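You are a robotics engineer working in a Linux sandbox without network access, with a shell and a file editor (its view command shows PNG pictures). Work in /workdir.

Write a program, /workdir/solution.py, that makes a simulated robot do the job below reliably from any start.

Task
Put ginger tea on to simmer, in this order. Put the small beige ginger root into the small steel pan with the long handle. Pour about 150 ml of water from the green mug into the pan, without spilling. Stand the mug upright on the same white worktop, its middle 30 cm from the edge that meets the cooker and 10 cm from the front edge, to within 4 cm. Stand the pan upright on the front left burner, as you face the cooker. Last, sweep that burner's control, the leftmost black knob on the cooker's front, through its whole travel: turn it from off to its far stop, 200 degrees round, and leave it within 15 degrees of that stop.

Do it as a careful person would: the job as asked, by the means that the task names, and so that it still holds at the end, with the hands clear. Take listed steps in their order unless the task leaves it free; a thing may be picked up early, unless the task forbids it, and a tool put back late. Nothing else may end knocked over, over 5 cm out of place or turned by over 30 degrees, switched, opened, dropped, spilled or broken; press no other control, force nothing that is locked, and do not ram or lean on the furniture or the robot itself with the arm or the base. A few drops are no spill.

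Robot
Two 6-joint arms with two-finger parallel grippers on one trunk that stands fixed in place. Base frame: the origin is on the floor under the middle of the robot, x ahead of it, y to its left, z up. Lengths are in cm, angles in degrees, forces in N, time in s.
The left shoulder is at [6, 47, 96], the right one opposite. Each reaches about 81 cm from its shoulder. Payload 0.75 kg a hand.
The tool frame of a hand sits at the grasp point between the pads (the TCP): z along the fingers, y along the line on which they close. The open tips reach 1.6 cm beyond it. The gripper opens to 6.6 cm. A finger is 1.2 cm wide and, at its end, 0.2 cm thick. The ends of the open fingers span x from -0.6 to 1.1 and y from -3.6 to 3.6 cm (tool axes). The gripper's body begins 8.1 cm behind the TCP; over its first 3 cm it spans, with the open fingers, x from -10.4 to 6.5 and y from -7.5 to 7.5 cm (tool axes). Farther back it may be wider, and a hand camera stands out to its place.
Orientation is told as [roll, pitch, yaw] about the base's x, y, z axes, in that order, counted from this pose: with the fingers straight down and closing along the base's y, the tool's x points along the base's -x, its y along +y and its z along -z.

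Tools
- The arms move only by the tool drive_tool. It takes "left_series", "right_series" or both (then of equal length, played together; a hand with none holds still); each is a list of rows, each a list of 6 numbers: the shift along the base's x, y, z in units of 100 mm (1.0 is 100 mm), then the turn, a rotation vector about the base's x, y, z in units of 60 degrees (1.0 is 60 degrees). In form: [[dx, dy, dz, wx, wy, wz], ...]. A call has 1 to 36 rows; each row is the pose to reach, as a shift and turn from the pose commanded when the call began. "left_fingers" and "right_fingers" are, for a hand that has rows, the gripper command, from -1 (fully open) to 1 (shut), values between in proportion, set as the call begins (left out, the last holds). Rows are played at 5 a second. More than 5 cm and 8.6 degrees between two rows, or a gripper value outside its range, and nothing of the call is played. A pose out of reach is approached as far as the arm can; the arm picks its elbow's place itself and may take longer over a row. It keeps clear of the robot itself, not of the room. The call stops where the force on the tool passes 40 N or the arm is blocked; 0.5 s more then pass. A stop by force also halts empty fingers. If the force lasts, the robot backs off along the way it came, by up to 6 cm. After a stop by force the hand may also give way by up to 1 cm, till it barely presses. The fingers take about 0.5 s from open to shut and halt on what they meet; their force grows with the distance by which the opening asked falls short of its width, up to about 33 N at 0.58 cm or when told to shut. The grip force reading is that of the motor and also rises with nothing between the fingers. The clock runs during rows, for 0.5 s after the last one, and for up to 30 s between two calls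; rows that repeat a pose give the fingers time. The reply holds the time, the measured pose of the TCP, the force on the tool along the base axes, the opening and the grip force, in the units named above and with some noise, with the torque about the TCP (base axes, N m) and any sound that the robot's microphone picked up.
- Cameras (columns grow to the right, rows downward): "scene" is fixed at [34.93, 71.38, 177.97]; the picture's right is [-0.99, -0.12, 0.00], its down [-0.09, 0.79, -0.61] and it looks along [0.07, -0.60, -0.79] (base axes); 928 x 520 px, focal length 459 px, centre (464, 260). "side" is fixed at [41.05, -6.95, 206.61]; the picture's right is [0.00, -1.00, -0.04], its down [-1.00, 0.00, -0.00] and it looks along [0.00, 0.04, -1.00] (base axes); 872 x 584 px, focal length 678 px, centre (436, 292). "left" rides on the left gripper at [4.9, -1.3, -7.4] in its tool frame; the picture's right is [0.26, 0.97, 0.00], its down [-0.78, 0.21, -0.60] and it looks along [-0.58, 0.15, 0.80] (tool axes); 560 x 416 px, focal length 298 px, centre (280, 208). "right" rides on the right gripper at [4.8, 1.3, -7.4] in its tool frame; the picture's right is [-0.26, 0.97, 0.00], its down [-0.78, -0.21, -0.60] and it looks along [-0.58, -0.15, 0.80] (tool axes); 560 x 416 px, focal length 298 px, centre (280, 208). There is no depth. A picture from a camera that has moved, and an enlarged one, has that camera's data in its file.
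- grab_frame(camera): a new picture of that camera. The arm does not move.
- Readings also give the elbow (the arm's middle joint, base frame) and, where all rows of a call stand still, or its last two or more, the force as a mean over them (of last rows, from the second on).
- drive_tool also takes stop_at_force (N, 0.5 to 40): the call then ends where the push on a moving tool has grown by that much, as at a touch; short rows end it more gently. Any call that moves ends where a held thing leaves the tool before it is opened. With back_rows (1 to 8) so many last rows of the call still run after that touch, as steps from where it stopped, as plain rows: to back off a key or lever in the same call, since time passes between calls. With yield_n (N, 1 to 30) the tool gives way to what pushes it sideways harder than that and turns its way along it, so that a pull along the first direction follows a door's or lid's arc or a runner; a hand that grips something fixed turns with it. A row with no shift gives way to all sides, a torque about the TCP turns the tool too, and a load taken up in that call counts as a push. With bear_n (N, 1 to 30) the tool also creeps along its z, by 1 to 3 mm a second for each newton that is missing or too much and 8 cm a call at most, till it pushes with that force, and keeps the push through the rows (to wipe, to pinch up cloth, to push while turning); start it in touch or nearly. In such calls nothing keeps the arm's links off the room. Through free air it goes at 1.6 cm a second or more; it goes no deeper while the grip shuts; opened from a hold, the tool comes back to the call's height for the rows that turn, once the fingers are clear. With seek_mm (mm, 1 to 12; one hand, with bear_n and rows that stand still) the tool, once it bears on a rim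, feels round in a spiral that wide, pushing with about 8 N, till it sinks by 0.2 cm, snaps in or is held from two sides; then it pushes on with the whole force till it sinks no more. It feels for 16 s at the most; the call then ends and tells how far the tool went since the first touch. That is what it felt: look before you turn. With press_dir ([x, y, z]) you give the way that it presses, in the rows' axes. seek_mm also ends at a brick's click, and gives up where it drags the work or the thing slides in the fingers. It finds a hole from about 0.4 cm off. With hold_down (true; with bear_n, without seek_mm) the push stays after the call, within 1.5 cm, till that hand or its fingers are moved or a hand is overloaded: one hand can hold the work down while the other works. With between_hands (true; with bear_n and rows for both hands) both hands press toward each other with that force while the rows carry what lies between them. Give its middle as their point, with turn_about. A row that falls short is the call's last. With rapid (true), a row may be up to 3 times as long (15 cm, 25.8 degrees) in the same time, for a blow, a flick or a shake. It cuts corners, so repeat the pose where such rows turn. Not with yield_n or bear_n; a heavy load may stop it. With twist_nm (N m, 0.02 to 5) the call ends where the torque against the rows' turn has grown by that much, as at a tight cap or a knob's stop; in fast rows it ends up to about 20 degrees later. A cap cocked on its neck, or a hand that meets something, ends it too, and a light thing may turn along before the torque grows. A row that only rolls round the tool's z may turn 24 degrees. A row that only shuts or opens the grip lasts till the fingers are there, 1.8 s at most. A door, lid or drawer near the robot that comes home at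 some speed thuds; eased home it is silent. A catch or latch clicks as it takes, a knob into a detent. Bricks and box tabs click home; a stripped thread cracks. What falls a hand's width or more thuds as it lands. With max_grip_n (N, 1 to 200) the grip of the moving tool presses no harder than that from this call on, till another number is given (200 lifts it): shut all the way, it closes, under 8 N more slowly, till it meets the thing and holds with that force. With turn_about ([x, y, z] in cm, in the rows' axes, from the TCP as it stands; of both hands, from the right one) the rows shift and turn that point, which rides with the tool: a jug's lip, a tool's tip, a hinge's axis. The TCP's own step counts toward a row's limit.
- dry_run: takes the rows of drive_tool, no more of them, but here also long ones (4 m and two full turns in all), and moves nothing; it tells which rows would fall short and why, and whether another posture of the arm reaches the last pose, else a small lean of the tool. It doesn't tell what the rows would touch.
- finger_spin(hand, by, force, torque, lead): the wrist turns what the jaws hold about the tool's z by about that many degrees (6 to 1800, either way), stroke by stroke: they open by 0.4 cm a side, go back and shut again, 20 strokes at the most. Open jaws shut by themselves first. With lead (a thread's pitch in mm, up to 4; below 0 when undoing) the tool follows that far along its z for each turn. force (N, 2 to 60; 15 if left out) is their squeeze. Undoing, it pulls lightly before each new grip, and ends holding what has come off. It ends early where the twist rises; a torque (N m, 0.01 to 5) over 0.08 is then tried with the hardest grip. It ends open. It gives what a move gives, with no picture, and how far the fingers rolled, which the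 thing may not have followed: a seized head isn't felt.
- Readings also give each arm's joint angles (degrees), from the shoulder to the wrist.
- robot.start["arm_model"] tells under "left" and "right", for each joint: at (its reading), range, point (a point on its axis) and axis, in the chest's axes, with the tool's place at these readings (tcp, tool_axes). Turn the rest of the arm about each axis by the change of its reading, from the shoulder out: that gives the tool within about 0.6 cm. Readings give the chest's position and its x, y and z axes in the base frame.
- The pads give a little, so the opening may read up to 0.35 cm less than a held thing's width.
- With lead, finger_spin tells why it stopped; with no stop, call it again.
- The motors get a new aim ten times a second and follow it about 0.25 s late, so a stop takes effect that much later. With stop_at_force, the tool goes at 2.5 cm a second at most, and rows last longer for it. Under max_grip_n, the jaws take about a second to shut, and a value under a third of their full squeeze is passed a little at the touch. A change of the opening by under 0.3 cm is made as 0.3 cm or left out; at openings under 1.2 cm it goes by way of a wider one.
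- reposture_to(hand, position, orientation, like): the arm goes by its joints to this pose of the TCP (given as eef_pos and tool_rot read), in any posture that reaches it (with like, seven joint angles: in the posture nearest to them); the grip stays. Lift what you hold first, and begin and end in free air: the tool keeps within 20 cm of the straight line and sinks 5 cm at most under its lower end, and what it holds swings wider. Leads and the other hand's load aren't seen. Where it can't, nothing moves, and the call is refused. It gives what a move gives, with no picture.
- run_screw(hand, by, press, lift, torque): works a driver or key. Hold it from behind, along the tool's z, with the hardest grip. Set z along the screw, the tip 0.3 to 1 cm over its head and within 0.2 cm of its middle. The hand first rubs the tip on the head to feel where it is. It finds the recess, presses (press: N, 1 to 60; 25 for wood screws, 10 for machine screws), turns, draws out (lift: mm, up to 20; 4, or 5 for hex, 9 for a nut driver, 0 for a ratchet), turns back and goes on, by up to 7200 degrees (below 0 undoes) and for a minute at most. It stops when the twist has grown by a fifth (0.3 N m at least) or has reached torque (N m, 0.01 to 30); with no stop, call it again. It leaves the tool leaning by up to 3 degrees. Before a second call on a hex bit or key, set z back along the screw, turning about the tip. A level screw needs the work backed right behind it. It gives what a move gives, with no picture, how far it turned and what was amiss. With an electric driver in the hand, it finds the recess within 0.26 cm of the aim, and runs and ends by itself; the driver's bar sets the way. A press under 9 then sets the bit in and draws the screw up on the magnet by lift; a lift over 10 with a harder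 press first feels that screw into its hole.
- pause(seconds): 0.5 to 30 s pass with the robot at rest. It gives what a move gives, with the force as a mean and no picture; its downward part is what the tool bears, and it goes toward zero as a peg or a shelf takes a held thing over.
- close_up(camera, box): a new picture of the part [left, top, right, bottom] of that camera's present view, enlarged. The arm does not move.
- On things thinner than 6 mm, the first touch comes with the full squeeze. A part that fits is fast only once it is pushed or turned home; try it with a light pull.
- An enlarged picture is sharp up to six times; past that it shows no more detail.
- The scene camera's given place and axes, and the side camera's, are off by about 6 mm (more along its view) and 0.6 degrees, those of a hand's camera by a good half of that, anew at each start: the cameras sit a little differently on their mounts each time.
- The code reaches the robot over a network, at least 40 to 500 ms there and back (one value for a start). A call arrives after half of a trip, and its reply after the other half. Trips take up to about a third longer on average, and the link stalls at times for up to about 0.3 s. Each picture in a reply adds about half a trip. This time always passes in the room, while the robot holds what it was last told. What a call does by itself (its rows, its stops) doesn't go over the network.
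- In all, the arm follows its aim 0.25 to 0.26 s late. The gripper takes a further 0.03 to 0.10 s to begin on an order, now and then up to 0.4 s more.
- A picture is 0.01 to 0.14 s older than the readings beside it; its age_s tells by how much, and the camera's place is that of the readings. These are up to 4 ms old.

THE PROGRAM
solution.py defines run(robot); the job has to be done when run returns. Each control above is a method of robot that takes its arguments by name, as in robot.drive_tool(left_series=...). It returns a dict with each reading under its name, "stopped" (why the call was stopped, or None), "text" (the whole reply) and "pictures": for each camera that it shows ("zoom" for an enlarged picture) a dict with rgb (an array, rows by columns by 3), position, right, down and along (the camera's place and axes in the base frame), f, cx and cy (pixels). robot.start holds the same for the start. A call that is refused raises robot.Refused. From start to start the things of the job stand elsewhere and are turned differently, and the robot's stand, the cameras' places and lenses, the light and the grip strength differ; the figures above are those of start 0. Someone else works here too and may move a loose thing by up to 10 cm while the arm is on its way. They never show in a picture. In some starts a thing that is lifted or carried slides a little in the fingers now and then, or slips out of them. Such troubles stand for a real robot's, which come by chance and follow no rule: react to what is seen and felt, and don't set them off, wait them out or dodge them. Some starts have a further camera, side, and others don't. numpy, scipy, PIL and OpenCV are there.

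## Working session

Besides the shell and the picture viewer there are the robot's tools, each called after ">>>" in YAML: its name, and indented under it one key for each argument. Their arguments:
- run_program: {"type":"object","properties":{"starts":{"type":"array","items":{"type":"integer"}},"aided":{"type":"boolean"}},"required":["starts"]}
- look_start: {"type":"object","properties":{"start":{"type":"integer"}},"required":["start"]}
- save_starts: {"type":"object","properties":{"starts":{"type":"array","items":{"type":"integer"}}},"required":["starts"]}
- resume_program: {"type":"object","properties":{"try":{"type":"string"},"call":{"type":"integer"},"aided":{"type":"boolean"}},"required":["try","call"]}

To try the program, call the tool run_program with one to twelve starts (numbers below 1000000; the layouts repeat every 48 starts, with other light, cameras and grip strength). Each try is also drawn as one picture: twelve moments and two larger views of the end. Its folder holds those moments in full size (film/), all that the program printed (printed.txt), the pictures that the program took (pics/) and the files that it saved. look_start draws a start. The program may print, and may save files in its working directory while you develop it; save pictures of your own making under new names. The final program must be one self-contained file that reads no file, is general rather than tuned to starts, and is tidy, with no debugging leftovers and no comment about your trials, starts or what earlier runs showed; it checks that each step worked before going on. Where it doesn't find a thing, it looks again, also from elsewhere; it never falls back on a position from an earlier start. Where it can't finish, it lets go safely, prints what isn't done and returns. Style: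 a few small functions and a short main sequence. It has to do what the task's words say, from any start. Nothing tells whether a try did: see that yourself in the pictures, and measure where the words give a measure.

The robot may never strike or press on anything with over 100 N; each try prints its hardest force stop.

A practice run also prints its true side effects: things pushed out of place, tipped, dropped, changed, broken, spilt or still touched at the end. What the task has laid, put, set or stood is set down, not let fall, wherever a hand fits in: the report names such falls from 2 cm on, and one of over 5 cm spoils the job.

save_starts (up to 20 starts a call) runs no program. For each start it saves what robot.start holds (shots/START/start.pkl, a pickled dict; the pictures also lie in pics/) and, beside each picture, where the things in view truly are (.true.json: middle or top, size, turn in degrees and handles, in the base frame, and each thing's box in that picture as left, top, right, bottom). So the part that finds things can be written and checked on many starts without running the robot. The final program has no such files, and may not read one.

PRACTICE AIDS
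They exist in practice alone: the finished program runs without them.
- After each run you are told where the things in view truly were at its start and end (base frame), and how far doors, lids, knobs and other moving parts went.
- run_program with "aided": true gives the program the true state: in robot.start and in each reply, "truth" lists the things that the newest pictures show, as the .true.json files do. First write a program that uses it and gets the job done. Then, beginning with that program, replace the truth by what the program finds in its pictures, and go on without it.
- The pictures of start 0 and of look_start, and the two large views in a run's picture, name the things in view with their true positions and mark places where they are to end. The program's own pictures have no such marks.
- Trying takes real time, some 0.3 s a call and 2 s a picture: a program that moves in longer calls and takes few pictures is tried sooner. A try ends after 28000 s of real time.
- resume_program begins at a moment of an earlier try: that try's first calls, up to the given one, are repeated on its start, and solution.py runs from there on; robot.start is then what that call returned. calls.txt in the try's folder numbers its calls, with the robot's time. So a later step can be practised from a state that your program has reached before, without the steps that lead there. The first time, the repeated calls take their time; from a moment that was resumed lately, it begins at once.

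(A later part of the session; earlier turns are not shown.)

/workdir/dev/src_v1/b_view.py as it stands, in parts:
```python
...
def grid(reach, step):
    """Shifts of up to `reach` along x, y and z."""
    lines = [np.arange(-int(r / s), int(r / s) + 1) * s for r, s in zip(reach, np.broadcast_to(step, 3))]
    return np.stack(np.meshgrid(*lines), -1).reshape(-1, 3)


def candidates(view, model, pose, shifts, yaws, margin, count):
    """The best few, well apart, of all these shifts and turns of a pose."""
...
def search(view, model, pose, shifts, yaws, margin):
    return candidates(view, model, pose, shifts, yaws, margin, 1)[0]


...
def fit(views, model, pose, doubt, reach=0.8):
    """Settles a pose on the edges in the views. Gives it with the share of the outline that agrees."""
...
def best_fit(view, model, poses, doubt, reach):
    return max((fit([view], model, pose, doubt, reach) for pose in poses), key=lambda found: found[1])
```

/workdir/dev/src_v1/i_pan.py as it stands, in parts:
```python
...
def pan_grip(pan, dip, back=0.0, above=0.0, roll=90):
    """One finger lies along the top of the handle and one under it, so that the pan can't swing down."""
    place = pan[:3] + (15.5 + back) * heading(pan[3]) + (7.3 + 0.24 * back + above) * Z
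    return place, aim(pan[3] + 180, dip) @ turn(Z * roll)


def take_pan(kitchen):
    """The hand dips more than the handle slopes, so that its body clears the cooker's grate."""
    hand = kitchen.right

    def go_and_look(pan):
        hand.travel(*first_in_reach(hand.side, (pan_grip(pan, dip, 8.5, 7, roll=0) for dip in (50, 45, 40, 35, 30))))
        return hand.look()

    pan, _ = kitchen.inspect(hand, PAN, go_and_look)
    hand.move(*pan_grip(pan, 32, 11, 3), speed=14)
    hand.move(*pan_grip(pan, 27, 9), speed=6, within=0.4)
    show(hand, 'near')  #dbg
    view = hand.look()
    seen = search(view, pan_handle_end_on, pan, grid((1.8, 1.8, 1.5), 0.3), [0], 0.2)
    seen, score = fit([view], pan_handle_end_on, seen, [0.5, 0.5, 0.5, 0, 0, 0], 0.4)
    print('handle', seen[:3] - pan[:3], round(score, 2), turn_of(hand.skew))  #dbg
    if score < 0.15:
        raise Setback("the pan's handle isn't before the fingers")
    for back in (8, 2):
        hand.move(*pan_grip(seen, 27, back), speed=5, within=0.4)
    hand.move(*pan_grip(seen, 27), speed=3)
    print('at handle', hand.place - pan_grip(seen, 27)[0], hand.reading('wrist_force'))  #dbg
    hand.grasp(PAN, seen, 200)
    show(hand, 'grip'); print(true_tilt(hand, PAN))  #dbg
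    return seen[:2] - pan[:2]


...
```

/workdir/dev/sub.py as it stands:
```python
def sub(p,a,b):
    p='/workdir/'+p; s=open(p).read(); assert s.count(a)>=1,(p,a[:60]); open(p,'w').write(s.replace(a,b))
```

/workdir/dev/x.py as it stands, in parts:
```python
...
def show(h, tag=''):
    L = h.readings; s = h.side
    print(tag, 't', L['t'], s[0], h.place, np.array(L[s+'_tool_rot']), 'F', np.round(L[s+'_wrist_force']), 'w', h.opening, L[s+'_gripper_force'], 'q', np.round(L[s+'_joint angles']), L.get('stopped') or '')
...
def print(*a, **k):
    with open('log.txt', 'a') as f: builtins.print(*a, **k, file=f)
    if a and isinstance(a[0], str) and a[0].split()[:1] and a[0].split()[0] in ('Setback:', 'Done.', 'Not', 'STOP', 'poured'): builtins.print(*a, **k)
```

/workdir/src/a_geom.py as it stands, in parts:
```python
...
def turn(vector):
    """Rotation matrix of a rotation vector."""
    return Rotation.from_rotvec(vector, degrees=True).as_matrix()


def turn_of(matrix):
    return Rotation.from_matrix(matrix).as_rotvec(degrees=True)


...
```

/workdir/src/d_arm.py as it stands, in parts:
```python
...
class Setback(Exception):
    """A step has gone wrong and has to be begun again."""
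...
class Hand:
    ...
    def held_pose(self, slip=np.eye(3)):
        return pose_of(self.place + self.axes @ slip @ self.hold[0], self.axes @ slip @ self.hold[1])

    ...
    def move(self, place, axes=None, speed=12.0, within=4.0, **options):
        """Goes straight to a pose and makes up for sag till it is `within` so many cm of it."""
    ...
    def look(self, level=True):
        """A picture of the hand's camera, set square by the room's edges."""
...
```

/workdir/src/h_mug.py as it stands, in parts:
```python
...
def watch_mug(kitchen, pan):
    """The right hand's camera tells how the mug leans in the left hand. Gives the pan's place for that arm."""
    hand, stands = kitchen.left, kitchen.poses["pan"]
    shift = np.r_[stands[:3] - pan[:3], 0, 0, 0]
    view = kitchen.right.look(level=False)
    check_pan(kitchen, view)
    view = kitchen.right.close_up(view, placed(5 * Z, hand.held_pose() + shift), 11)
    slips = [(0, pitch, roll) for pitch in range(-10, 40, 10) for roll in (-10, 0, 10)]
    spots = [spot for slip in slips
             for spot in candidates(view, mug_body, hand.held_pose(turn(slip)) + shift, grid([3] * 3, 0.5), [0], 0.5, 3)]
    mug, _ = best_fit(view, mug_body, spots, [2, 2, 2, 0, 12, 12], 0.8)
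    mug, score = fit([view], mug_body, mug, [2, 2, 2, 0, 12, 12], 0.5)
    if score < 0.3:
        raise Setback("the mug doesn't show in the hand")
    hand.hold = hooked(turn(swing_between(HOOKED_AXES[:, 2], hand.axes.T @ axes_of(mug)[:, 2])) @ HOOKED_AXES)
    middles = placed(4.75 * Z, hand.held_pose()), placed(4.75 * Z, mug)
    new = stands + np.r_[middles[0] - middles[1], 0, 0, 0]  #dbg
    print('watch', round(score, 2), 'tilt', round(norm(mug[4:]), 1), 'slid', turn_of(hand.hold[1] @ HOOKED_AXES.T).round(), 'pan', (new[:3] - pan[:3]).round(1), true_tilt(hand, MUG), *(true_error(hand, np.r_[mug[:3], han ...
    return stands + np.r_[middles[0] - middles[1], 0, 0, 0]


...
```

```bash
cd /workdir; cat src/c_models.py src/d_arm.py
```

```text
# ---------------------------------------------------------------- the things' shapes

MUG_EAR = resample([(4.3, 0, 7.7), (5.3, 0, 8.05), (6.3, 0, 7.75), (6.95, 0, 6.8), (7.15, 0, 5.5),
                    (6.75, 0, 4.1), (6.0, 0, 3.0), (5.2, 0, 2.3), (4.3, 0, 1.95)], 17)
PAN_GRIP = resample([(9.4, 0, 5.5, 1.2), (11, 0, 5.95, 1.15), (13, 0, 6.5, 1.33), (15, 0, 7.1, 1.48),
                     (17, 0, 7.65, 1.52), (19, 0, 8.2, 1.5), (20.3, 0, 8.55, 1.4)], 22)
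PAN_GRIP_SKIN = np.vstack([[x, 0, z] + heading(np.arange(0, 360, 15)) @ [wide * Y, wide * (0.7 * Z - 0.2 * X), 0 * X]
                           for x, _, z, wide in [*PAN_GRIP[::3], (21.2, 0, 8.8, 0.95), (21.7, 0, 8.95, 0.3)]])


def before_cylinder(points, eye, radius, height):
    """Which points have an upright cylinder on their line of sight, before or behind them."""
    ray = points - eye
    nearest = -(ray[:, :2] @ eye[:2]) / (ray[:, :2] ** 2).sum(1)
    rise = np.where(np.abs(ray[:, 2]) < 1e-6, 1e-6, ray[:, 2])
    ends = np.sort(np.column_stack([-eye[2] / rise, (height - eye[2]) / rise]), 1)
    t = np.clip(nearest, ends[:, 0], ends[:, 1])
    return norm(eye[:2] + t[:, None] * ray[:, :2]) < radius


def mug_body(eye):
    facing = bearing(eye)
    half = np.degrees(np.arccos(MUG_RADIUS / max(norm(eye[:2]), MUG_RADIUS + 0.1)))
    heights = np.linspace(1, MUG_HEIGHT - 0.5, 14)[:, None] * Z
    edges = [curve_edge(MUG_RADIUS * heading(a) + heights, -heading(a), eye, "green")
             for a in (facing - half, facing + half)]
    front = heading(facing + np.linspace(-0.9, 0.9, 20) * half)
    around = heading(facing + np.linspace(-180, 180, 36, endpoint=False))
    if eye[2] > -2.5:
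        foot = curve_edge(3.32 * front + 0.55 * Z, Z, eye, "green")
        edges.append(foot._replace(points=foot.points - 0.55 * foot.inward))
    else:
        edges.append(curve_edge(3.35 * around, around, eye, "green"))
    if eye[2] > MUG_HEIGHT + 1.5:
        edges.append(curve_edge(3.75 * around + MUG_HEIGHT * Z, around, eye, "green"))
    else:
        edges.append(curve_edge(3.85 * front + (MUG_HEIGHT - 0.05) * Z, -Z, eye, "green"))
    return edges


def mug_ear(eye):
    return [e._replace(seen=~before_cylinder(e.points, eye, MUG_RADIUS + 0.2, MUG_HEIGHT))
            for e in bar_edges(MUG_EAR, 0.75, 0.45, eye, "green")]


def mug_model(eye):
    return mug_body(eye) + mug_ear(eye)


def pan_handle(eye):
    edges = bar_edges(PAN_GRIP[:, :3], PAN_GRIP[:, 3], 1.05, eye, "dark")
    arc = np.radians(np.linspace(20, 160, 6))
    root = np.column_stack([9.1 - 0.25 * np.sin(arc), 1.1 * np.cos(arc), 5.4 + 0.9 * np.sin(arc)])
    return edges + [curve_edge(root, X, eye, "dark")]


def pan_handle_end_on(eye):
    return [hull_edge(PAN_GRIP_SKIN, eye, "dark")]


def pan_bowl(eye, spout=0.0):
    angles = np.linspace(-180, 180, 48, endpoint=False)
    spout = spout * np.exp(-((angles + 90) / 17) ** 2)
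    rim = (PAN_RADIUS + spout)[:, None] * heading(angles) + PAN_HEIGHT * Z
    far = heading(bearing(eye) + 180 + np.linspace(-70, 70, 16))
    floor = 6.1 * far + 0.5 * Z
    at_rim = floor + (eye - floor) * (PAN_HEIGHT - 0.5) / max(eye[2] - 0.5, 0.1)
    return [curve_edge(rim, -heading(angles), eye, "~dark"),
            curve_edge(floor, Z, eye, "~dark", norm(at_rim[:, :2]) < 6)]


def pan_model(eye):
    return pan_handle(eye) + pan_bowl(eye, spout=0.85)


def ginger_model(eye):
    around = heading(np.linspace(0, 360, 28, endpoint=False))
    radii, centre = np.array([3.2, 1.35, 1.05]), 1.05 * Z
    towards = unit((eye - centre) / radii)
    side = unit(np.cross(towards, X + 0.01 * Y))
    ring = around[:, :1] * side + around[:, 1:2] * np.cross(towards, side)
    return [curve_edge(centre + ring * radii, -ring * radii, eye, "tan")]


def burner_model(eye):
    """The part of a burner's pale ring that its cap doesn't hide."""
    around = heading(bearing(eye) + np.linspace(-120, 120, 42))
    return [curve_edge(5.6 * around, -around, eye, "pale")]


def corner_model(eye):
    """The worktop's corner between its front edge and the cooker."""
    run = np.linspace(1, 32, 32)[:, None]
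    face = Z * (eye[0] < 0)
    return [curve_edge(run * X + 0.4 * Y, Y, eye, "white"), curve_edge(run * Y - 2.9 * face, X + face, eye, "white")]


def dial_model(eye):
    """The dial plate of a cooker knob; z is the knob's axis, x is up. Its foot is lost against a dark gap."""
    around = heading(np.linspace(-140, 140, 41))
    return [curve_edge(DIAL_RADIUS * around + 0.2 * Z, -around, eye, "dark")]


def mark_model(eye):
    """The yellow mark on a knob's bar."""
    line = np.linspace(0.6, 1.6, 12)[:, None] * X + 2.9 * Z
    return [curve_edge(line + 0.14 * s * Y, -s * Y, eye, "tan") for s in (1, -1)]


# ---------------------------------------------------------------- keeping clear

def block(xs, ys, zs):
    lines = [np.linspace(low, high, int((high - low) / 1.2) + 2) for low, high in (xs, ys, zs)]
    return np.stack(np.meshgrid(*lines), -1).reshape(-1, 3)


def tube(radius, low, high):
    ring = radius * heading(np.arange(0, 360, 50 / radius))
    return np.vstack([ring + z * Z for z in np.arange(high, low - 0.1, -0.95)])


def hand_cloud(opening):
    """Points on the gripper, in its tool frame."""
    finger = np.vstack([block((-wide, wide + 0.2), (opening / 2, opening / 2 + thick), (z, z))
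                        for z, wide, thick in resample([(1.6, 0.6, 0.2), (-2.4, 2, 1.8), (-6.4, 3, 2.7)], 9)])
    return np.vstack([finger, finger * [1, -1, 1], block((-3, 3), (-7.7, 7.7), (-11, -7.2)),
                      block((4, 6.5), (-2.4, 2.4), (-9.3, -6.8)), block((-10.4, -3), (-2.5, 2.5), (-14, -9)),
                      block((-3, 3), (-2.5, 2.5), (-20, -11))])


GINGER_CLOUD = np.vstack([block((-3.3, 3.3), (-0.7, 0.7), (0.7, 1.6)), block((-2, 2), (-1.4, 1.4), (0, 2.2))])
MUG_CLOUD = np.vstack([tube(MUG_RADIUS, 0, MUG_HEIGHT), *(MUG_EAR + [0.5, y, 0] for y in (-0.8, 0.8))])
PAN_CLOUD = np.vstack([tube(PAN_RADIUS, 0, PAN_HEIGHT), block((-1, 1), (-7.6, -7.6), (PAN_HEIGHT, PAN_HEIGHT)),
                       block((7, 9), (-1, 1), (6.2, 6.2)), *(PAN_GRIP[:, :3] + [0, y, 1] for y in (-1.2, 0, 1.2))])


def placed(cloud, pose):
    return pose[:3] + cloud @ axes_of(pose).T


def clearance(cloud, obstacles):
    """The least distance, counted up to 2 cm, from a cloud of points to a tree of obstacles."""
    return min(obstacles.query(cloud, distance_upper_bound=2)[0].min(), 2)


# ---------------------------------------------------------------- the arms

class Setback(Exception):
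    """A step has gone wrong and has to be begun again."""


def postures(side, place, axes):
    """Both sets of joint angles (wrist bent either way) that reach a pose; none if it is too far."""
    mirror = -1 if side == "left" else 1
    span = span_of(side, place, axes)
    reach = norm(span)
    if not 9 < reach < UPPER_ARM + FOREARM - 0.3:
        return []
    lift, fold = (np.degrees(np.arccos((a * a + reach * reach - b * b) / (2 * a * reach)))
                  for a, b in ((UPPER_ARM, FOREARM), (FOREARM, UPPER_ARM)))
    waist, lean = bearing(span), angle_between(Z, span)
    at_wrist = (turn(Z * waist) @ turn(Y * (lean + fold))).T @ axes
    bend = angle_between(Z, at_wrist[:, 2])
    first = bearing(at_wrist[:, 2])
    last = bearing((turn(Z * first) @ turn(Y * bend)).T @ at_wrist[:, 0])
    return [np.array([mirror * waist, lean - lift - ELBOW_OFFSET, 0, lift + fold + ELBOW_OFFSET,
                      mirror * wrap(first + flip), sign * bend, mirror * wrap(last + flip)])
            for flip, sign in ((0, 1), (180, -1))]


def leeway(joints):
    """Degrees that the joint nearest to its stop has left."""
    return np.delete(np.minimum(joints - JOINT_RANGE[:, 0], JOINT_RANGE[:, 1] - joints), 2).min()


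def wrist_ease(joints):
    return np.minimum(joints - JOINT_RANGE[:, 0], JOINT_RANGE[:, 1] - joints)[4:].min()


def span_of(side, place, axes):
    """From the shoulder to the wrist."""
    return place - HAND_LENGTH * axes[:, 2] - SHOULDERS[side]


def in_reach(side, place, axes):
    return (norm(span_of(side, place, axes)) < FULL_STRETCH - 0.2
            and any(leeway(joints) > 5 for joints in postures(side, place, axes)))


def drawn_in(side, place, axes):
    """The place itself or, if it is too far, the nearest one on its level that the arm stretches to."""
    span = span_of(side, place, axes)
    excess = norm(span[:2]) - np.sqrt(max(FULL_STRETCH ** 2 - span[2] ** 2, 0))
    return place - max(excess, 0) * heading(bearing(span))


def first_in_reach(side, poses):
    for pose in poses:
        if in_reach(side, *pose):
            return pose
    raise Setback(f"the {side} arm can't reach")


def between(start, end, step, swing):
    """Poses from one to another, the last included, at most `step` and `swing` apart."""
    rotation = turn_of(end[1] @ start[1].T)
    count = int(np.ceil(max(norm(end[0] - start[0]) / step, norm(rotation) / swing, 1)))
    return [(start[0] + share * (end[0] - start[0]), turn(share * rotation) @ start[1])
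            for share in np.arange(1, count + 1) / count]


class Hand:
    """An arm with its gripper and camera. `skew` is what the tool is truly turned beyond its reading."""

    def __init__(self, robot, side, readings):
        self.robot, self.side, self.readings = robot, side, readings
        self.skew = np.eye(3)
        self.load = self.hold = self.taken_at = None

    def call(self, control, **arguments):
        reply = getattr(self.robot, control)(**arguments)
        self.readings.update(reply)
        return reply

    def reading(self, name):
        return np.array(self.readings[f"{self.side}_{name}"], float)

    @property
    def place(self):
        return self.reading("eef_pos")

    @property
    def read_axes(self):
        return Rotation.from_euler("xyz", self.reading("tool_rot"), degrees=True).as_matrix() @ FINGERS_DOWN

    @property
    def axes(self):
        return self.read_axes @ self.skew

    @property
    def opening(self):
        return float(self.reading("grip_width"))

    @property
    def span(self):
        return span_of(self.side, self.place, self.axes)

    def note_hold(self, pose):
        """Remembers how the thing at this pose sits in the hand."""
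        self.hold = self.axes.T @ (pose[:3] - self.place), self.axes.T @ axes_of(pose)

    def held_pose(self, slip=np.eye(3)):
        return pose_of(self.place + self.axes @ slip @ self.hold[0], self.axes @ slip @ self.hold[1])

    def bringing(self, place, axes):
        """The tool's pose that has the held thing at this place, with these axes."""
        tool = axes @ self.hold[1].T
        return place - tool @ self.hold[0], tool

    def play(self, poses, **options):
        """Plays poses as rows, from where the tool is. Tells whether they all ran."""
        place, axes = self.place, self.axes
        for first in range(0, len(poses), 36):
            part = poses[first:first + 36]
            rows = [np.r_[(p - place) / 10, turn_of(a @ axes.T) / 60].tolist() for p, a in part]
            if self.call("drive_tool", **{f"{self.side}_series": rows}, **options)["stopped"]:
                print('STOP', self.readings['stopped'][:75])  #dbg
                self.check_load()
                return False
            if norm(turn_of(part[-1][1] @ self.axes.T)) > 6: print('SHORT', self.reading('joint angles').round())  #dbg
            place, axes = part[-1]
        self.check_load()
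        return True

    def move(self, place, axes=None, speed=12.0, within=4.0, **options):
        """Goes straight to a pose and makes up for sag till it is `within` so many cm of it."""
        axes = self.axes if axes is None else axes
        goal = drawn_in(self.side, place, axes), axes
        stops = 0
        for _ in range(5):
            poses = between((self.place, self.axes), goal, speed / 5, min(0.6 * speed, 8))
            stopped = not self.play(poses + poses[-1:], **options)
            miss = max(norm(goal[0] - self.place), norm(turn_of(goal[1] @ self.axes.T)) / 4)
            if miss < within or stopped and "stop_at_force" in options:
                return
            stops += stopped
            if stops > (3 if self.load else 1):
                raise Setback(f"the {self.side} arm is blocked")
            if stopped and self.load and norm(self.span) > 42 and self.place[2] > self.taken_at[0][2] + 2:
                self.fold()

    def creep(self, place, axes):
        """Goes straight in short steps, so that the joints' friction can't take the tool far off the line."""
        for pose in between((self.place, axes), (place, axes), 1.1, 8):
            self.move(*pose, speed=4, within=0.6)

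    def fold(self):
        """Draws a loaded arm in, first raising the shoulder and then bending the elbow.

        Were both done at once with the arm stretched, the joints' friction would read as a collision.
        """
        span, axes = self.span, self.axes
        high, eased = (self.place - span + turn(angle * unit(np.cross(span, Z))) @ span * 1.005 for angle in (15, 10))
        corners = [(place, axes) for place in (self.place, high, eased, np.r_[eased[:2], self.place[2] + 1])]
        self.play([pose for start, end in zip(corners, corners[1:]) for pose in between(start, end, 1.4, 8)])
        print('folded', norm(span).round(1), norm(self.span).round(1), self.place, self.reading('wrist_force'))  #dbg

    def swing_to(self, place, axes):
        """Goes through free air by the joints, into the posture that is farthest from their stops."""
        place = drawn_in(self.side, place, axes @ self.skew.T)
        like = max(postures(self.side, place, axes @ self.skew.T), key=wrist_ease)
        orientation = Rotation.from_matrix(axes @ self.skew.T @ FINGERS_DOWN).as_euler("xyz", degrees=True)
        return not self.call("reposture_to", hand=self.side, position=place.tolist(), orientation=orientation.tolist(),
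                             like=like.tolist())["stopped"]

    def travel(self, place, axes):
        """Rises clear of the things on the worktop, crosses over, and comes down to a pose."""
        if self.place[2] < CLEAR_Z - 1:
            self.move(np.r_[self.place[:2], CLEAR_Z])
        self.swing_to(np.r_[place[:2], max(place[2], CLEAR_Z)], axes)
        self.move(place, axes, within=0.6)

    def park(self):
        place = SHOULDERS[self.side] + [22, 0, 20]
        if norm(self.place - place) > 4:
            self.travel(place, FINGERS_DOWN)

    def hover(self, target, distance, dip, aside=0.12):
        """Has the camera look at a place past the fingers, as steeply as the arm can, up to `dip`."""
        course = bearing(target - SHOULDERS[self.side])
        ahead = distance * np.array([-0.11, aside if self.side == "left" else -aside, 1])
        self.travel(*first_in_reach(self.side, [(target - aim(course, d) @ ahead, aim(course, d))
                                                for d in range(dip, 25, -3)]))

    def overlook(self, target, distance):
        """Has the camera, rolled above the fingers, look down between them at a place beyond the arm's reach."""
        course = bearing(target - SHOULDERS[self.side])

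        def pose(dip):
            sight = aim(course, dip)[:, 2]
            axes = turn(130 * sight) @ aim(course, dip + 22)
            return target - distance * sight - axes @ CAMERA_PLACE, axes
        self.travel(*first_in_reach(self.side, map(pose, range(48, 10, -3))))

    def touch(self, direction, force, rows):
        """Goes on until the tool bears lightly on something."""
        self.play([(self.place, self.axes)] * rows, bear_n=force, press_dir=direction.tolist())

    def fingers(self, opening, rows=3, **options):
        command = float(np.clip(1 - opening / 3.3, -1, 1))
        self.play([(self.place, self.axes)] * rows, **{f"{self.side}_fingers": command}, **options)
        return self.opening

    def check_load(self):
        if self.load and self.opening < self.load.least_width:
            name, self.load = self.load.name, None
            raise Setback(f"the {name} isn't between the fingers")

    def grasp(self, thing, pose, force):
        """Shuts the fingers on the thing that stands at this pose."""
        self.fingers(0, rows=8, max_grip_n=force)
        self.note_hold(pose)
        self.load, self.taken_at = thing, (self.place, self.axes)
        self.check_load()

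    def set_down(self, place, axes):
        """Carries the load over a pose of the tool and lowers it till it stands."""
        self.move(np.r_[place[:2], max(self.place[2], place[2] + 6)], axes, speed=8, within=1.5)
        self.move(place + 6 * Z, axes, speed=6, within=0.5)
        self.move(place + 1.5 * Z, axes, speed=2.5, within=0.6, stop_at_force=35)
        print('over', self.place - place, self.reading('wrist_force'))  #dbg
        self.move(place - 0.3 * Z, axes, speed=2, stop_at_force=35)
        print('further', self.place - place, self.reading('wrist_force'))  #dbg

    def withdraw(self):
        """Puts a load back where it was taken, draws the open fingers back, and parks."""
        if self.load:
            place, axes = self.taken_at
            self.move(np.r_[self.place[:2], max(self.place[2] + 3, place[2] + 7)], axes, speed=6)
            self.set_down(place, axes)
        if self.place[2] < CLEAR_Z:
            self.let_go(-8 * self.axes[:, 2])
        elif self.opening < 6:
            self.fingers(6.6)
        self.park()

    def let_go(self, away):
        """Opens as far as the load needs, draws back, and opens fully."""
        load, self.load = self.load, None
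        self.fingers(max(load.free_width if load else 2.3, self.opening + 0.5), rows=4)
        self.move(self.place + away, speed=6)
        self.fingers(6.6)

    def close_up(self, view, place, radius):
        """An enlarged picture of what lies round a place in the view just taken."""
        zoomed = View(self.call("close_up", camera=self.side, box=view.box(place, radius))["pictures"]["zoom"])
        zoomed.hide_fingers(self.place, self.read_axes, self.opening)
        zoomed.rotate(self.axes @ self.read_axes.T, self.place)
        return zoomed

    def look(self, level=True):
        """A picture of the hand's camera, set square by the room's edges."""
        view = View(self.call("grab_frame", camera=self.side)["pictures"][self.side])
        view.hide_fingers(self.place, self.read_axes, self.opening)
        if level:
            self.skew = self.read_axes.T @ squaring_turn(view, 3.0) @ self.read_axes
        view.rotate(self.axes @ self.read_axes.T, self.place)
        return view

    def hide_load(self, view):
        if self.load:
            view.hide(placed(1.08 * self.load.cloud, self.held_pose()))
        return view
```

```bash
cd /workdir; cat src/e_find.py src/f_kitchen.py src/g_ginger.py src/k_knob.py; cat dev/t38.py; cat dev/lint.py
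```

```text
# ---------------------------------------------------------------- finding things

# `body` is the part of `model` that is sought first, turned by each of `yaws`, to within `margin`.
Thing = namedtuple("Thing", "name body model cloud yaws margin sure least_width free_width")
MUG = Thing("mug", mug_body, mug_model, MUG_CLOUD, [0], 0.7, 0.33, 0.35, 2.3)
PAN = Thing("pan", pan_bowl, pan_model, PAN_CLOUD, [0], 0.3, 0.42, 1.0, 6.6)
BOWL = PAN._replace(model=pan_bowl, sure=0.38)
GINGER = Thing("ginger", ginger_model, ginger_model, GINGER_CLOUD, range(0, 180, 15), 0.6, 0.45, 1.0, 4.2)


def find(view, thing, near, shifts, near_by):
    """The pose of a thing that stands at one of these shifts from a pose, or None.

    From near by, its height is fitted too, and a fainter outline will do, the more so where it was expected.
    """
    spots = candidates(view, thing.body, np.r_[near[:4], 0, 0], shifts, thing.yaws, thing.margin, 6)
    if thing.model is not thing.body:
        around = grid((1.8 * thing.margin,) * 2 + (0,), 0.6 * thing.margin + 0.1)
        spots = [search(view, thing.model, spot, around, range(0, 360, 5), 0.38) for spot in spots]
    pose, score = best_fit(view, thing.model, spots, [2, 2, near_by, 15 * (thing is not BOWL), 0, 0], 0.6)
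    pose[3] = wrap(pose[3])
    LOG.append((thing.name, pose, score))  #dbg
    share = 1 if not near_by else 0.75 if norm(pose[:2] - near[:2]) > 2 else 0.55
    return pose if score > share * thing.sure else None


def find_corner(view):
    pose = search(view, corner_model, np.r_[38, -5, WORKTOP_Z, 0, 0, 0], grid((20, 35, 0), 0.7), [0], 0.8)
    pose, score = fit([view], corner_model, pose, [2, 2, 0, 0, 0, 0])
    LOG.append(('corner', pose, score))  #dbg
    return pose[:3] if score > 0.5 else None
LOG = []  #dbg


class Kitchen:
    """The hands, the fixed cameras, where the things were last seen, and the worktop's corner at the cooker."""

    def __init__(self, robot):
        readings = dict(robot.start)
        self.left, self.right = Hand(robot, "left", readings), Hand(robot, "right", readings)
        self.cameras = [name for name in ("scene", "side") if name in robot.start["pictures"]]
        self.corner = self.burner = None
        self.poses = {}
        self.water_to_keep = None

    def fixed_views(self, place, radius):
        """Each fixed camera's enlarged picture of what lies round a place."""
        for camera in self.cameras:
            whole = View(self.left.call("grab_frame", camera=camera)["pictures"][camera])
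            view = View(self.left.call("close_up", camera=camera, box=whole.box(place, radius))["pictures"]["zoom"])
            view.rotate(squaring_turn(whole, 0.5), view.eye)
            yield view

    def hand_views(self, places):
        """Pictures from the left hand, which looks at each of these places in turn."""
        for place in places:
            self.left.hover(place, 26, 75)
            yield self.left.look()

    def find(self, view, thing, near, reach, near_by=False):
        """The pose of a thing on the worktop, within reach (x, y) of a pose, or None."""
        shifts = grid((*reach, 0), 1.15 * thing.margin)
        x, y, _ = (near[:3] + shifts - self.corner).T
        shifts = shifts[(x > 0) & (y > 0) & (x < (37 if thing.name == "pan" else 27))]
        return find(view.without_cooker(self.corner) if thing is PAN else view, thing, near, shifts, near_by)

    def park(self):
        self.right.park()
        self.left.park()

    def survey(self):
        """Finds the worktop's corner, which counts once a near look shows it where another picture did."""
        self.park()
        ahead = np.array([48.0, 8, WORKTOP_Z])
        spots = [ahead + [-8, y, 0] for y in (-5, -17, 7)]
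        for guess in map(find_corner, chain(self.fixed_views(ahead, 50), self.hand_views(spots))):
            if guess is not None:
                self.corner = find_corner(next(self.hand_views([guess + [4, 8, 0]])))
                print('corner', [(p[:2], round(float(s), 2)) for n, p, s in LOG[-2:]], turn_of(self.left.skew))  #dbg
                if self.corner is not None and norm(self.corner - guess) < 4:
                    return self.locate(GINGER, MUG, PAN)
        raise Setback("the worktop's corner wasn't found")

    def locate(self, *things):
        """Seeks things all over the worktop, from one viewpoint after another."""
        self.park()
        middle = np.r_[self.corner + [18, 22, 0], 0]
        spots = [self.corner + [x, y, 0] for x, y in ((12, 20), (22, 12), (12, 35))]
        for view in chain(self.fixed_views(middle[:3], 30), self.hand_views(spots)):
            found = {thing.name: self.find(view, thing, middle, (18, 22)) for thing in things}
            print('locate', [(n, p[:4], round(float(s), 2)) for n, p, s in LOG[-len(things):]])  #dbg
            self.poses.update({name: pose for name, pose in found.items() if pose is not None})
            things = [thing for thing in things if found[thing.name] is None]
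            if not things:
                return
        raise Setback(f"the {things[0].name} wasn't found")

    def inspect(self, hand, thing, go_and_look):
        """Takes a near look at a thing, following it if it has been moved. Gives its pose and the view."""
        for _ in range(5):
            expected = self.poses[thing.name]
            view = go_and_look(expected)
            seen = self.find(view, thing, expected, (11, 11), near_by=True)
            print('inspect', LOG[-1][0], LOG[-1][1][:4], round(LOG[-1][2], 2), turn_of(hand.skew))  #dbg
            if seen is None and hand.load:
                break
            if seen is None:
                self.locate(PAN if thing is BOWL else thing)
            elif norm(seen[:2] - expected[:2]) > 3:
                self.poses[thing.name] = np.r_[seen[:2], expected[2], seen[3:]]
            else:
                self.poses[thing.name] = seen
                return seen, view
        raise Setback(f"the {thing.name} doesn't show from near by")

    def look_down(self, hand, thing, spot, distance, dip, aside=0.12):
        """Inspects a thing from above, aiming at a spot given in its own frame."""
        def go_and_look(pose):
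            hand.hover(placed(spot, pose), distance, dip, aside)
            return hand.hide_load(hand.look())
        return self.inspect(hand, thing, go_and_look)

    def overlook_pan(self):
        def go_and_look(pose):
            self.right.overlook(pose[:3] + 12 * Z, 34)
            return self.right.look()
        self.inspect(self.right, PAN, go_and_look)

    def obstacles(self, *things):
        return cKDTree(np.vstack([placed(thing.cloud, self.poses[thing.name]) for thing in things]))


# ---------------------------------------------------------------- the ginger

def ginger_grip(ginger, axes):
    """The tool's place with the fingertips beside the root, a little past its middle, just short of the worktop."""
    tips = ginger[:3] + 1.4 * heading(bearing(-axes[:, 0])) + (0.45 + 2.3 * abs(axes[2, 1]) - 0.6 * axes[2, 0]) * Z
    return tips - 1.6 * axes[:, 2] * [0.5, 0.5, 1]


def ginger_approach(side, ginger, obstacles):
    """Tool axes that come at the root steeply and lengthwise, as far as reach and its neighbours allow."""
    toward = bearing(ginger[:3] - SHOULDERS[side])
    along = toward + (ginger[3] - toward + 90) % 180 - 90
    cloud = hand_cloud(4.8)
    options = []
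    for askew, dip, bank in product(range(-24, 25, 8), range(45, 95, 7), (-12, 0, 12)):
        axes = turn(heading(along + askew) * bank) @ aim(along + askew, dip)
        way = [ginger_grip(ginger, axes) - back * axes[:, 2] for back in (0, 4, 8)]
        if in_reach(side, way[0], axes):
            room = min(clearance(place + cloud @ axes.T, obstacles) for place in way)
            options.append((room - (askew / 30) ** 2 - abs(bank) / 40 - abs(dip - 78) / 80, axes))
    if not options:
        raise Setback("the ginger is out of reach")
    return max(options, key=lambda option: option[0])[1]


def take_ginger(kitchen):
    hand = kitchen.left
    ginger, _ = kitchen.look_down(hand, GINGER, Z, 12, 80)
    axes = ginger_approach(hand.side, ginger, kitchen.obstacles(MUG, PAN))
    hand.move(ginger_grip(ginger, axes) - 10 * axes[:, 2], axes)
    hand.move(ginger_grip(ginger, axes) - 4 * axes[:, 2], axes, within=0.4)
    view = hand.look()
    ginger = search(view, ginger_model, ginger, grid((2, 2, 0), 0.3), [0], 0.4)
    ginger, score = fit([view], ginger_model, ginger, [2, 2, 1, 10, 0, 0], 0.6)
    print('near', ginger[:4], round(score, 2), turn_of(hand.skew))  #dbg
    if score < 0.35:
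        raise Setback("the ginger isn't before the fingers")
    place = ginger_grip(ginger, axes)
    hand.move(place + 1.5 * Z, axes, speed=5, within=0.35, left_fingers=-0.45)
    hand.move(place, axes, speed=3, within=0.5)
    print('at ginger', hand.place - place, hand.reading('wrist_force'), axes[2])  #dbg
    hand.fingers(3.4)
    hand.touch(-Z, 3, 3)
    print('touched', hand.place - place, hand.reading('wrist_force'))  #dbg
    hand.grasp(GINGER, ginger, 20)
    print('gripped', hand.place - place, hand.opening)  #dbg
    if hand.opening > 3.3:
        hand.let_go(5 * Z)
        raise Setback("the fingers have caught more than the ginger")
    del kitchen.poses["ginger"]
    hand.move(hand.place - 6 * axes[:, 2], speed=6)


def release_pose(hand, pan):
    """The tool's lowest pose over the pan's middle: the hand's camera stays above the rim, the root above the floor."""
    course = bearing(pan[:3] - SHOULDERS[hand.side])
    root = hand.hold[0] + GINGER_CLOUD @ hand.hold[1].T

    def lowest(dip):
        axes = aim(course, dip)
        return pan[:3] + max(PAN_HEIGHT + 0.2 - CAMERA_PLACE @ axes[2], 0.3 - (root @ axes[2]).min()) * Z, axes
    return first_in_reach(hand.side, map(lowest, range(68, 30, -1)))


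def ginger_in_pan(kitchen):
    """Whether a patch much yellower than the steel shows in the pan's opening."""
    pan, view = kitchen.look_down(kitchen.left, BOWL, 3 * Z, 21, 70)
    opening = np.zeros_like(view.hidden)
    cv2.fillConvexPoly(opening, view.project(placed(tube(6.3, PAN_HEIGHT, PAN_HEIGHT), pan)).astype(np.int32), 1)
    red, _, blue = cv2.GaussianBlur(view.rgb, (0, 0), 1)[(opening > 0) & (view.hidden == 0)].T
    yellow = (red - blue) / (red + 10)
    print('ginger area', (yellow > np.median(yellow) + 0.28).sum() / view.scale(pan[:3]) ** 2)  #dbg
    return (yellow > np.median(yellow) + 0.28).sum() > 3 * view.scale(pan[:3]) ** 2


def put_ginger(kitchen):
    hand = kitchen.left
    if "ginger" not in kitchen.poses:
        if ginger_in_pan(kitchen):
            return
        kitchen.locate(GINGER)
    take_ginger(kitchen)
    pan, _ = kitchen.look_down(hand, BOWL, 4 * Z, 19, 70, aside=0.75)
    place, axes = release_pose(hand, pan)
    hand.move(np.r_[place[:2], pan[2] + 14], axes, within=0.6)
    hand.move(place + 2.5 * Z, axes, speed=6, within=0.4)
    hand.move(place, axes, speed=3)
    print('release', place - pan[:3], hand.place - place, 'dip', round(angle_between(Z, axes[:, 2]) - 90))  #dbg
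    hand.let_go(12 * Z)
    if not ginger_in_pan(kitchen):
        raise Setback("the ginger doesn't show in the pan")


# ---------------------------------------------------------------- the knob

def knob_grip(pivot, swing, back=0.0):
    """The tool's pose on the knob's base, swung about the knob's axis. It dips, to clear the robot's stand."""
    around = turn(-X * swing)
    return pivot + around @ [-2.35 - back, 0, 0.3], around @ aim(0, 47)


def read_knob(hand, pivot, swing, reach):
    """Where the knob near this place stands and how far it is turned."""
    for back, look_swing in ((2.4, swing), (3.6, swing + 12), (5, 10)):
        hand.move(*knob_grip(pivot, look_swing, back), within=0.5, **{f"{hand.side}_fingers": -0.8})
        view = hand.look()
        spots = candidates(view, dial_model, np.r_[pivot, 0, 0, -90], grid([reach] * 3, (0.7, 0.3, 0.3)), [0], 0.3, 3)
        dial, score = best_fit(view, dial_model, spots, [2, 2, 2, 0, 0, 0], 0.5)
        mark = search(view, mark_model, dial, grid((0, 0.16, 0.16), 0.05), range(-60, 300, 4), 0.08)
        mark, plain = fit([view], mark_model, mark, [0, 0.5, 0.5, 15, 0, 0], 0.12)
        print('knob', dial[:3] - pivot, round(score, 2), 'angle', round(mark[3], 1), round(plain, 2), true_knob(hand))  #dbg
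        if min(score, plain) > 0.4:
            return dial[:3], mark[3]
    raise Setback("the knob doesn't show")


def stroke_start(side, pivot):
    """The first swing about the knob's axis at which the wrist keeps away from the shoulder and from its stops."""
    def easy(swing):
        poses = [knob_grip(pivot, swing, back) for back in (0, 3.4)]
        return all(norm(span_of(side, *pose)) > 15 and 0 < postures(side, *pose)[0][6] < 160 for pose in poses)
    return next(filter(easy, range(-25, 10, 5)), 10)


def stroke_knob(hand, pivot, start, swing):
    """Turns the knob by its round base, with a grip so light that it slips at the stop."""
    hand.move(*knob_grip(pivot, start, 1.3), speed=4, within=0.3)
    hand.move(*knob_grip(pivot, start), speed=3)
    hand.touch(X, 3, 5)
    print('at', turn(X * start) @ (hand.place - pivot), hand.reading('wrist_force'))  #dbg
    hand.fingers(0, rows=8, max_grip_n=14)
    place, axes = hand.place, hand.axes
    swings = [*np.linspace(0, swing, int(swing / 4) + 2)[1:], swing]
    hand.play([(pivot + turn(-X * a) @ (place - pivot), turn(-X * a) @ axes) for a in swings])
    print('turned', round(swing), hand.opening, turn(X * (start + swing)) @ (hand.place - pivot), hand.reading('wrist_force'))  #dbg
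    hand.fingers(6.0, rows=4)
    hand.move(hand.place - 3 * X, speed=8)


def turn_knob(kitchen):
    hand = kitchen.right
    pivot = kitchen.corner + [-2.8, -14, -6]
    first = stroke_start(hand.side, pivot)
    hand.travel(*knob_grip(pivot, max(first, 0), 4.5))
    pivot, _ = read_knob(hand, pivot - 1.5 * X, max(first, 0), 3.5)
    aimed_at = 0
    for _ in range(16):
        pivot, angle = read_knob(hand, pivot, first, 1.5)
        if aimed_at > KNOB_TRAVEL + 8 and angle > KNOB_TRAVEL - 6:
            return hand.move(hand.place + 15 * Z)
        swing = np.clip(KNOB_TRAVEL + 12 - angle, 10, 42)
        stroke_knob(hand, pivot, first, swing)
        aimed_at = angle + swing
    raise Setback("the knob hasn't come to its far stop")
from pv import *
import re,sys
np.set_printoptions(precision=2, suppress=True, linewidth=200)
def cases():
    for d in sorted(glob.glob('/workdir/runs/058_start*')+glob.glob('/workdir/runs/049_start*')+glob.glob('/workdir/runs/067_start*')):
        log=open(d+'/log.txt').read()
        m=re.search(r'inspect pan \[([^\]]*)\][^\n]*\nnear t ([\d.]+)',log)
        if not m: continue
        pan=np.r_[[float(x) for x in m.group(1).split()],0,0]; t=float(m.group(2))
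        for f in sorted(glob.glob(d+'/p*.pkl')):
            e=pickle.load(open(f,'rb'))
            if e['cam']=='right' and 0<=e['state']['t']-t<1.5: yield d.split('/')[-1],pan,e; break
if __name__=='__main__':
  C=list(cases()); pickle.dump(C,open('/tmp/hc.pkl','wb'))
  ims=[]
  for name,pan,e in C:
    v,sk,p,R=hv(e,'right')
    seen=search(v,pan_handle_end_on,pan,grid((1.8,1.8,1.5),0.3),[0],0.2)
    seen,score=fit([v],pan_handle_end_on,seen,[0.5,0.5,0.5,0,0,0],0.4)
    print(name,seen[:3]-pan[:3],round(score,2))
    im=draw(v,pan_handle_end_on,seen,gamma=.7); im[v.hidden>0]//=2
    im=crop(im,v,placed(np.array([16,0,7.3]),seen),6,size=240); cv2.putText(im,name[9:]+' %.2f'%score,(4,16),0,.6,(255,255,0),2); ims.append(im)
  paste(ims,'/workdir/dev/a.png',1700)
import ast,re,builtins,sys
src=open('/workdir/solution.py').read(); t=ast.parse(src)
for i,l in enumerate(src.splitlines(),1):
    if len(l)>120: print('long',i,len(l))
    if re.search(r'LOG|START|show\(|true_|builtins|dbg|traceback',l): print('left',i,l)
loads={}
for n in ast.walk(t):
    if isinstance(n,ast.Name) and isinstance(n.ctx,ast.Load): loads[n.id]=loads.get(n.id,0)+1
    if isinstance(n,ast.Attribute) and isinstance(n.ctx,ast.Load): loads[n.attr]=loads.get(n.attr,0)+1
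defined=set(dir(builtins))
for n in ast.walk(t):
    if isinstance(n,(ast.FunctionDef,ast.ClassDef)):
        defined.add(n.name)
        if n.name not in loads and not n.name.startswith('__'): print('unused def',n.name)
    if isinstance(n,(ast.Import,ast.ImportFrom)):
        for a in n.names:
            nm=a.asname or a.name; defined.add(nm)
            if nm not in loads: print('unused import',nm)
    if isinstance(n,ast.Name) and isinstance(n.ctx,ast.Store):
        defined.add(n.id)
        if n.id not in loads and n.id!='_': print('unused name',n.id,n.lineno)
    if isinstance(n,ast.arg): defined.add(n.arg)
    if isinstance(n,ast.ExceptHandler) and n.name: defined.add(n.name)
    if isinstance(n,ast.Attribute) and isinstance(n.ctx,ast.Store) and n.attr not in loads: print('unused attr',n.attr)
for n in ast.walk(t):
    if isinstance(n,ast.Name) and n.id not in defined: print('undefined',n.id,n.lineno)
    if isinstance(n,ast.FunctionDef):
        used={m.id for m in ast.walk(n) if isinstance(m,ast.Name) and isinstance(m.ctx,ast.Load)}
        for m in ast.walk(n):
            if isinstance(m,ast.Name) and isinstance(m.ctx,ast.Store) and m.id not in used and m.id!='_': print('unused local',n.name,m.id)
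        for a in n.args.args:
            if a.arg not in used and a.arg!='self': print('unused arg',n.name,a.arg)
print(len(src.splitlines()),'lines')
```

```bash
cd /workdir; cat runs/061_start145/printed.txt; ls runs/061_start145; python3 dev/t38.py
```

```text
Setback: the pan's handle isn't before the fingers
Setback: the pan's handle isn't before the fingers
Setback: the pan's handle isn't before the fingers
Setback: the pan's handle isn't before the fingers
Done.
calls.txt
film
film.png
pics
printed.txt
solution.py
049_start59 [ 1.28 -0.36 -0.56] 0.3
049_start60 [-1.17 -0.18  0.33] 0.51
049_start68 [-1.14 -0.53 -0.39] 0.5
049_start73 [ 0.15  0.7  -0.41] 0.3
049_start78 [-1.   -0.66 -0.48] 0.51
049_start79 [0.45 0.12 0.03] 0.26
049_start84 [ 0.48  0.22 -0.53] 0.26
049_start85 [ 0.   -0.32 -0.37] 0.25
049_start87 [ 1.07 -0.06 -0.34] 0.27
049_start92 [ 0.77  0.03 -0.21] 0.29
049_start93 [ 0.83  0.88 -0.27] 0.28
058_start102 [-0.06  0.87  0.66] 0.3
058_start104 [-0.04 -0.58 -0.44] 0.37
058_start109 [-0.91 -0.86 -0.33] 0.52
058_start114 [-0.42  1.12 -0.2 ] 0.34
058_start116 [-0.28  0.3  -0.21] 0.32
058_start119 [ 0.06 -0.06 -0.17] 0.3
058_start121 [ 0.4  -0.23 -0.2 ] 0.3
058_start133 [ 0.26 -0.6  -0.4 ] 0.32
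058_start135 [ 0.33 -0.58  0.05] 0.31
058_start139 [ 0.78  0.02 -0.49] 0.26
058_start143 [-1.45 -0.25 -0.17] 0.52
058_start98 [ 0.49  0.3  -0.49] 0.26
067_start144 [ 0.48  0.63 -0.44] 0.3
067_start145 [1.63 0.85 1.55] 0.37
067_start147 [ 1.07  0.64 -0.32] 0.24
067_start166 [-0.47 -1.62 -0.22] 0.52
```

```bash
cd /workdir/dev; cat > ed.py <<'EOF'
from sub import sub
sub('src/i_pan.py','''def take_pan(kitchen):
    """The hand dips more''','''def sight_handle(hand, pan):
    """The pan's pose by its handle, seen end on and from a little above, so that it shows against the worktop."""
    for back, above in ((9, 1.2), (10, 2.6), (9, 0)):
        hand.move(*pan_grip(pan, 27, back, above), speed=6, within=0.4)
        show(hand, 'near')  #dbg
        view = hand.look()
        spots = candidates(view, pan_handle_end_on, pan, grid((1.8, 1.8, 2.1), 0.3), [0], 0.2, 3)
        seen, score = best_fit(view, pan_handle_end_on, spots, [0.5, 0.5, 0.5, 0, 0, 0], 0.4)
        print('handle', seen[:3] - pan[:3], round(score, 2), turn_of(hand.skew))  #dbg
        if score > 0.2:
            return seen
    raise Setback("the pan's handle isn't before the fingers")


def take_pan(kitchen):
    """The hand dips more''')
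sub('src/i_pan.py','''    hand.move(*pan_grip(pan, 27, 9), speed=6, within=0.4)
    show(hand, 'near')  #dbg
    view = hand.look()
    seen = search(view, pan_handle_end_on, pan, grid((1.8, 1.8, 1.5), 0.3), [0], 0.2)
    seen, score = fit([view], pan_handle_end_on, seen, [0.5, 0.5, 0.5, 0, 0, 0], 0.4)
    print('handle', seen[:3] - pan[:3], round(score, 2), turn_of(hand.skew))  #dbg
    if score < 0.15:
        raise Setback("the pan's handle isn't before the fingers")
''','''    seen = sight_handle(hand, pan)
''')
sub('src/h_mug.py','''    slips = [(0, pitch, roll) for pitch in range(-10, 40, 10) for roll in (-10, 0, 10)]
    spots = [spot for slip in slips
             for spot in candidates(view, mug_body, hand.held_pose(turn(slip)) + shift, grid([3] * 3, 0.5), [0], 0.5, 3)]
''','''    slid = [hand.held_pose(turn([0, pitch, roll])) + shift for pitch in range(-10, 40, 10) for roll in (-10, 0, 10)]
    spots = [spot for pose in slid for spot in candidates(view, mug_body, pose, grid([3] * 3, 0.5), [0], 0.5, 3)]
''')
EOF
python3 ed.py; cd ..; dev/mk.sh; python3 dev/lint.py; dev/mk.sh dev; cat dev/x.py
```

```text
built
1355 lines
built


# ---- development aids
import pickle
from PIL import Image
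np.set_printoptions(precision=2, suppress=True, linewidth=200)
def hands(robot):
    readings = dict(robot.start)
    return Hand(robot, "left", readings), Hand(robot, "right", readings)
def show(h, tag=''):
    L = h.readings; s = h.side
    print(tag, 't', L['t'], s[0], h.place, np.array(L[s+'_tool_rot']), 'F', np.round(L[s+'_wrist_force']), 'w', h.opening, L[s+'_gripper_force'], 'q', np.round(L[s+'_joint angles']), L.get('stopped') or '')
def keep(h, pic, name):
    pickle.dump({'pic': pic, 'state': {k: v for k, v in h.readings.items() if k not in ('pictures', 'arm_model')}, 'skew': h.skew}, open(name+'.pkl', 'wb'))
    Image.fromarray(np.asarray(pic['rgb'])).save(name+'.png')
def snap(h, name, level=True):
    v = h.look(level); keep(h, h.readings['pictures'][h.side], name); return v
def zoom(h, cam, P, r, name=None):
    v = View(START['pictures'][cam]); u, w = v.project(np.asarray(P, float)); s = r*v.scale(np.asarray(P, float))
    box = [max(0, u-s), max(0, w-s), min(v.size[0], u+s), min(v.size[1], w+s)]
    p = h.call('close_up', camera=cam, box=[int(round(b)) for b in box])['pictures']['zoom']
    if name: keep(h, p, name)
    return View(p)
def truth(h, name):
    for t in h.readings.get('truth') or []:
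        if t['name'] == name: return t
def brief(t): return t and {k: v for k, v in t.items() if k not in ('name', 'size', 'box', 'moves', 'axis', 'shut_open')}
def true_corner(h): k = truth(h, 'front left ring')['top']; return np.array([k[0]-15.5, k[1]+17.5, 91.4])
def true_mug(h):
    t = truth(h, 'mug'); return np.r_[np.array(t['centre'][:2])-1.9*heading(t['yaw'])[:2], t['foot_top_z'][0], t['yaw'], 0, 0]
def true_pan(h):
    t = truth(h, 'milk pan'); return np.r_[np.array(t['handles'][0][:2])-16.0*heading(t['yaw'])[:2], t['foot_top_z'][0], t['yaw'], 0, 0]
START = {}
_call = Hand.call
COUNT = [0]
def _logged(self, control, **arguments):
    reply = _call(self, control, **arguments); COUNT[0] += 1
    for cam, pic in reply.get('pictures', {}).items():
        state = {k: v for k, v in self.readings.items() if k not in ('pictures', 'arm_model', 'text')}
        pickle.dump({'pic': pic, 'state': state, 'skew': self.skew, 'cam': cam}, open(f'p{COUNT[0]:03d}.pkl', 'wb'))
    return reply
Hand.call = _logged
def true_knob(h):
    t = truth(h, 'front left knob'); return t and ('true', t['now'])
def true_tilt(h, thing):
    if 'truth' not in h.readings: return ''
    zoom(h, 'scene', h.place+4*h.axes[:, 2], 17); t = truth(h, {'pan': 'milk pan', 'ginger': 'ginger root'}.get(thing.name, thing.name))
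    return t and ('true', t['tilt'], t['foot_top_z'][0])
def true_edge(h, course):
    t = truth(h, 'mug'); p = truth(h, 'milk pan')
    if not (t and p): return None
    a = turn(-heading(course)*t['tilt']) @ turn(Z*(course+180))
    return turn(-Z*course) @ (np.array(t['centre'])-a@[1.9, MUG_RADIUS, 4.75]-true_pan(h)[:3])

def true_error(h, mug, pan):
    t = truth(h, 'mug'); p = truth(h, 'milk pan')
    if not (t and p): return None
    c = bearing(pan[:3]-SHOULDERS['left'])-12; a = axes_of(mug)
    low = mug[:3]+MUG_RADIUS*a@unit(-a[2]*[1, 1, 0])
    return 'err', (turn(-Z*c) @ (mug[:3]+a@[1.9, 0, 4.75]-pan[:3]-np.array(t['centre'])+true_pan(h)[:3])).round(1), 'edge', (turn(-Z*c) @ (low-pan[:3])).round(1)
import builtins
def print(*a, **k):
    with open('log.txt', 'a') as f: builtins.print(*a, **k, file=f)
    if a and isinstance(a[0], str) and a[0].split()[:1] and a[0].split()[0] in ('Setback:', 'Done.', 'Not', 'STOP', 'poured'): builtins.print(*a, **k)
```

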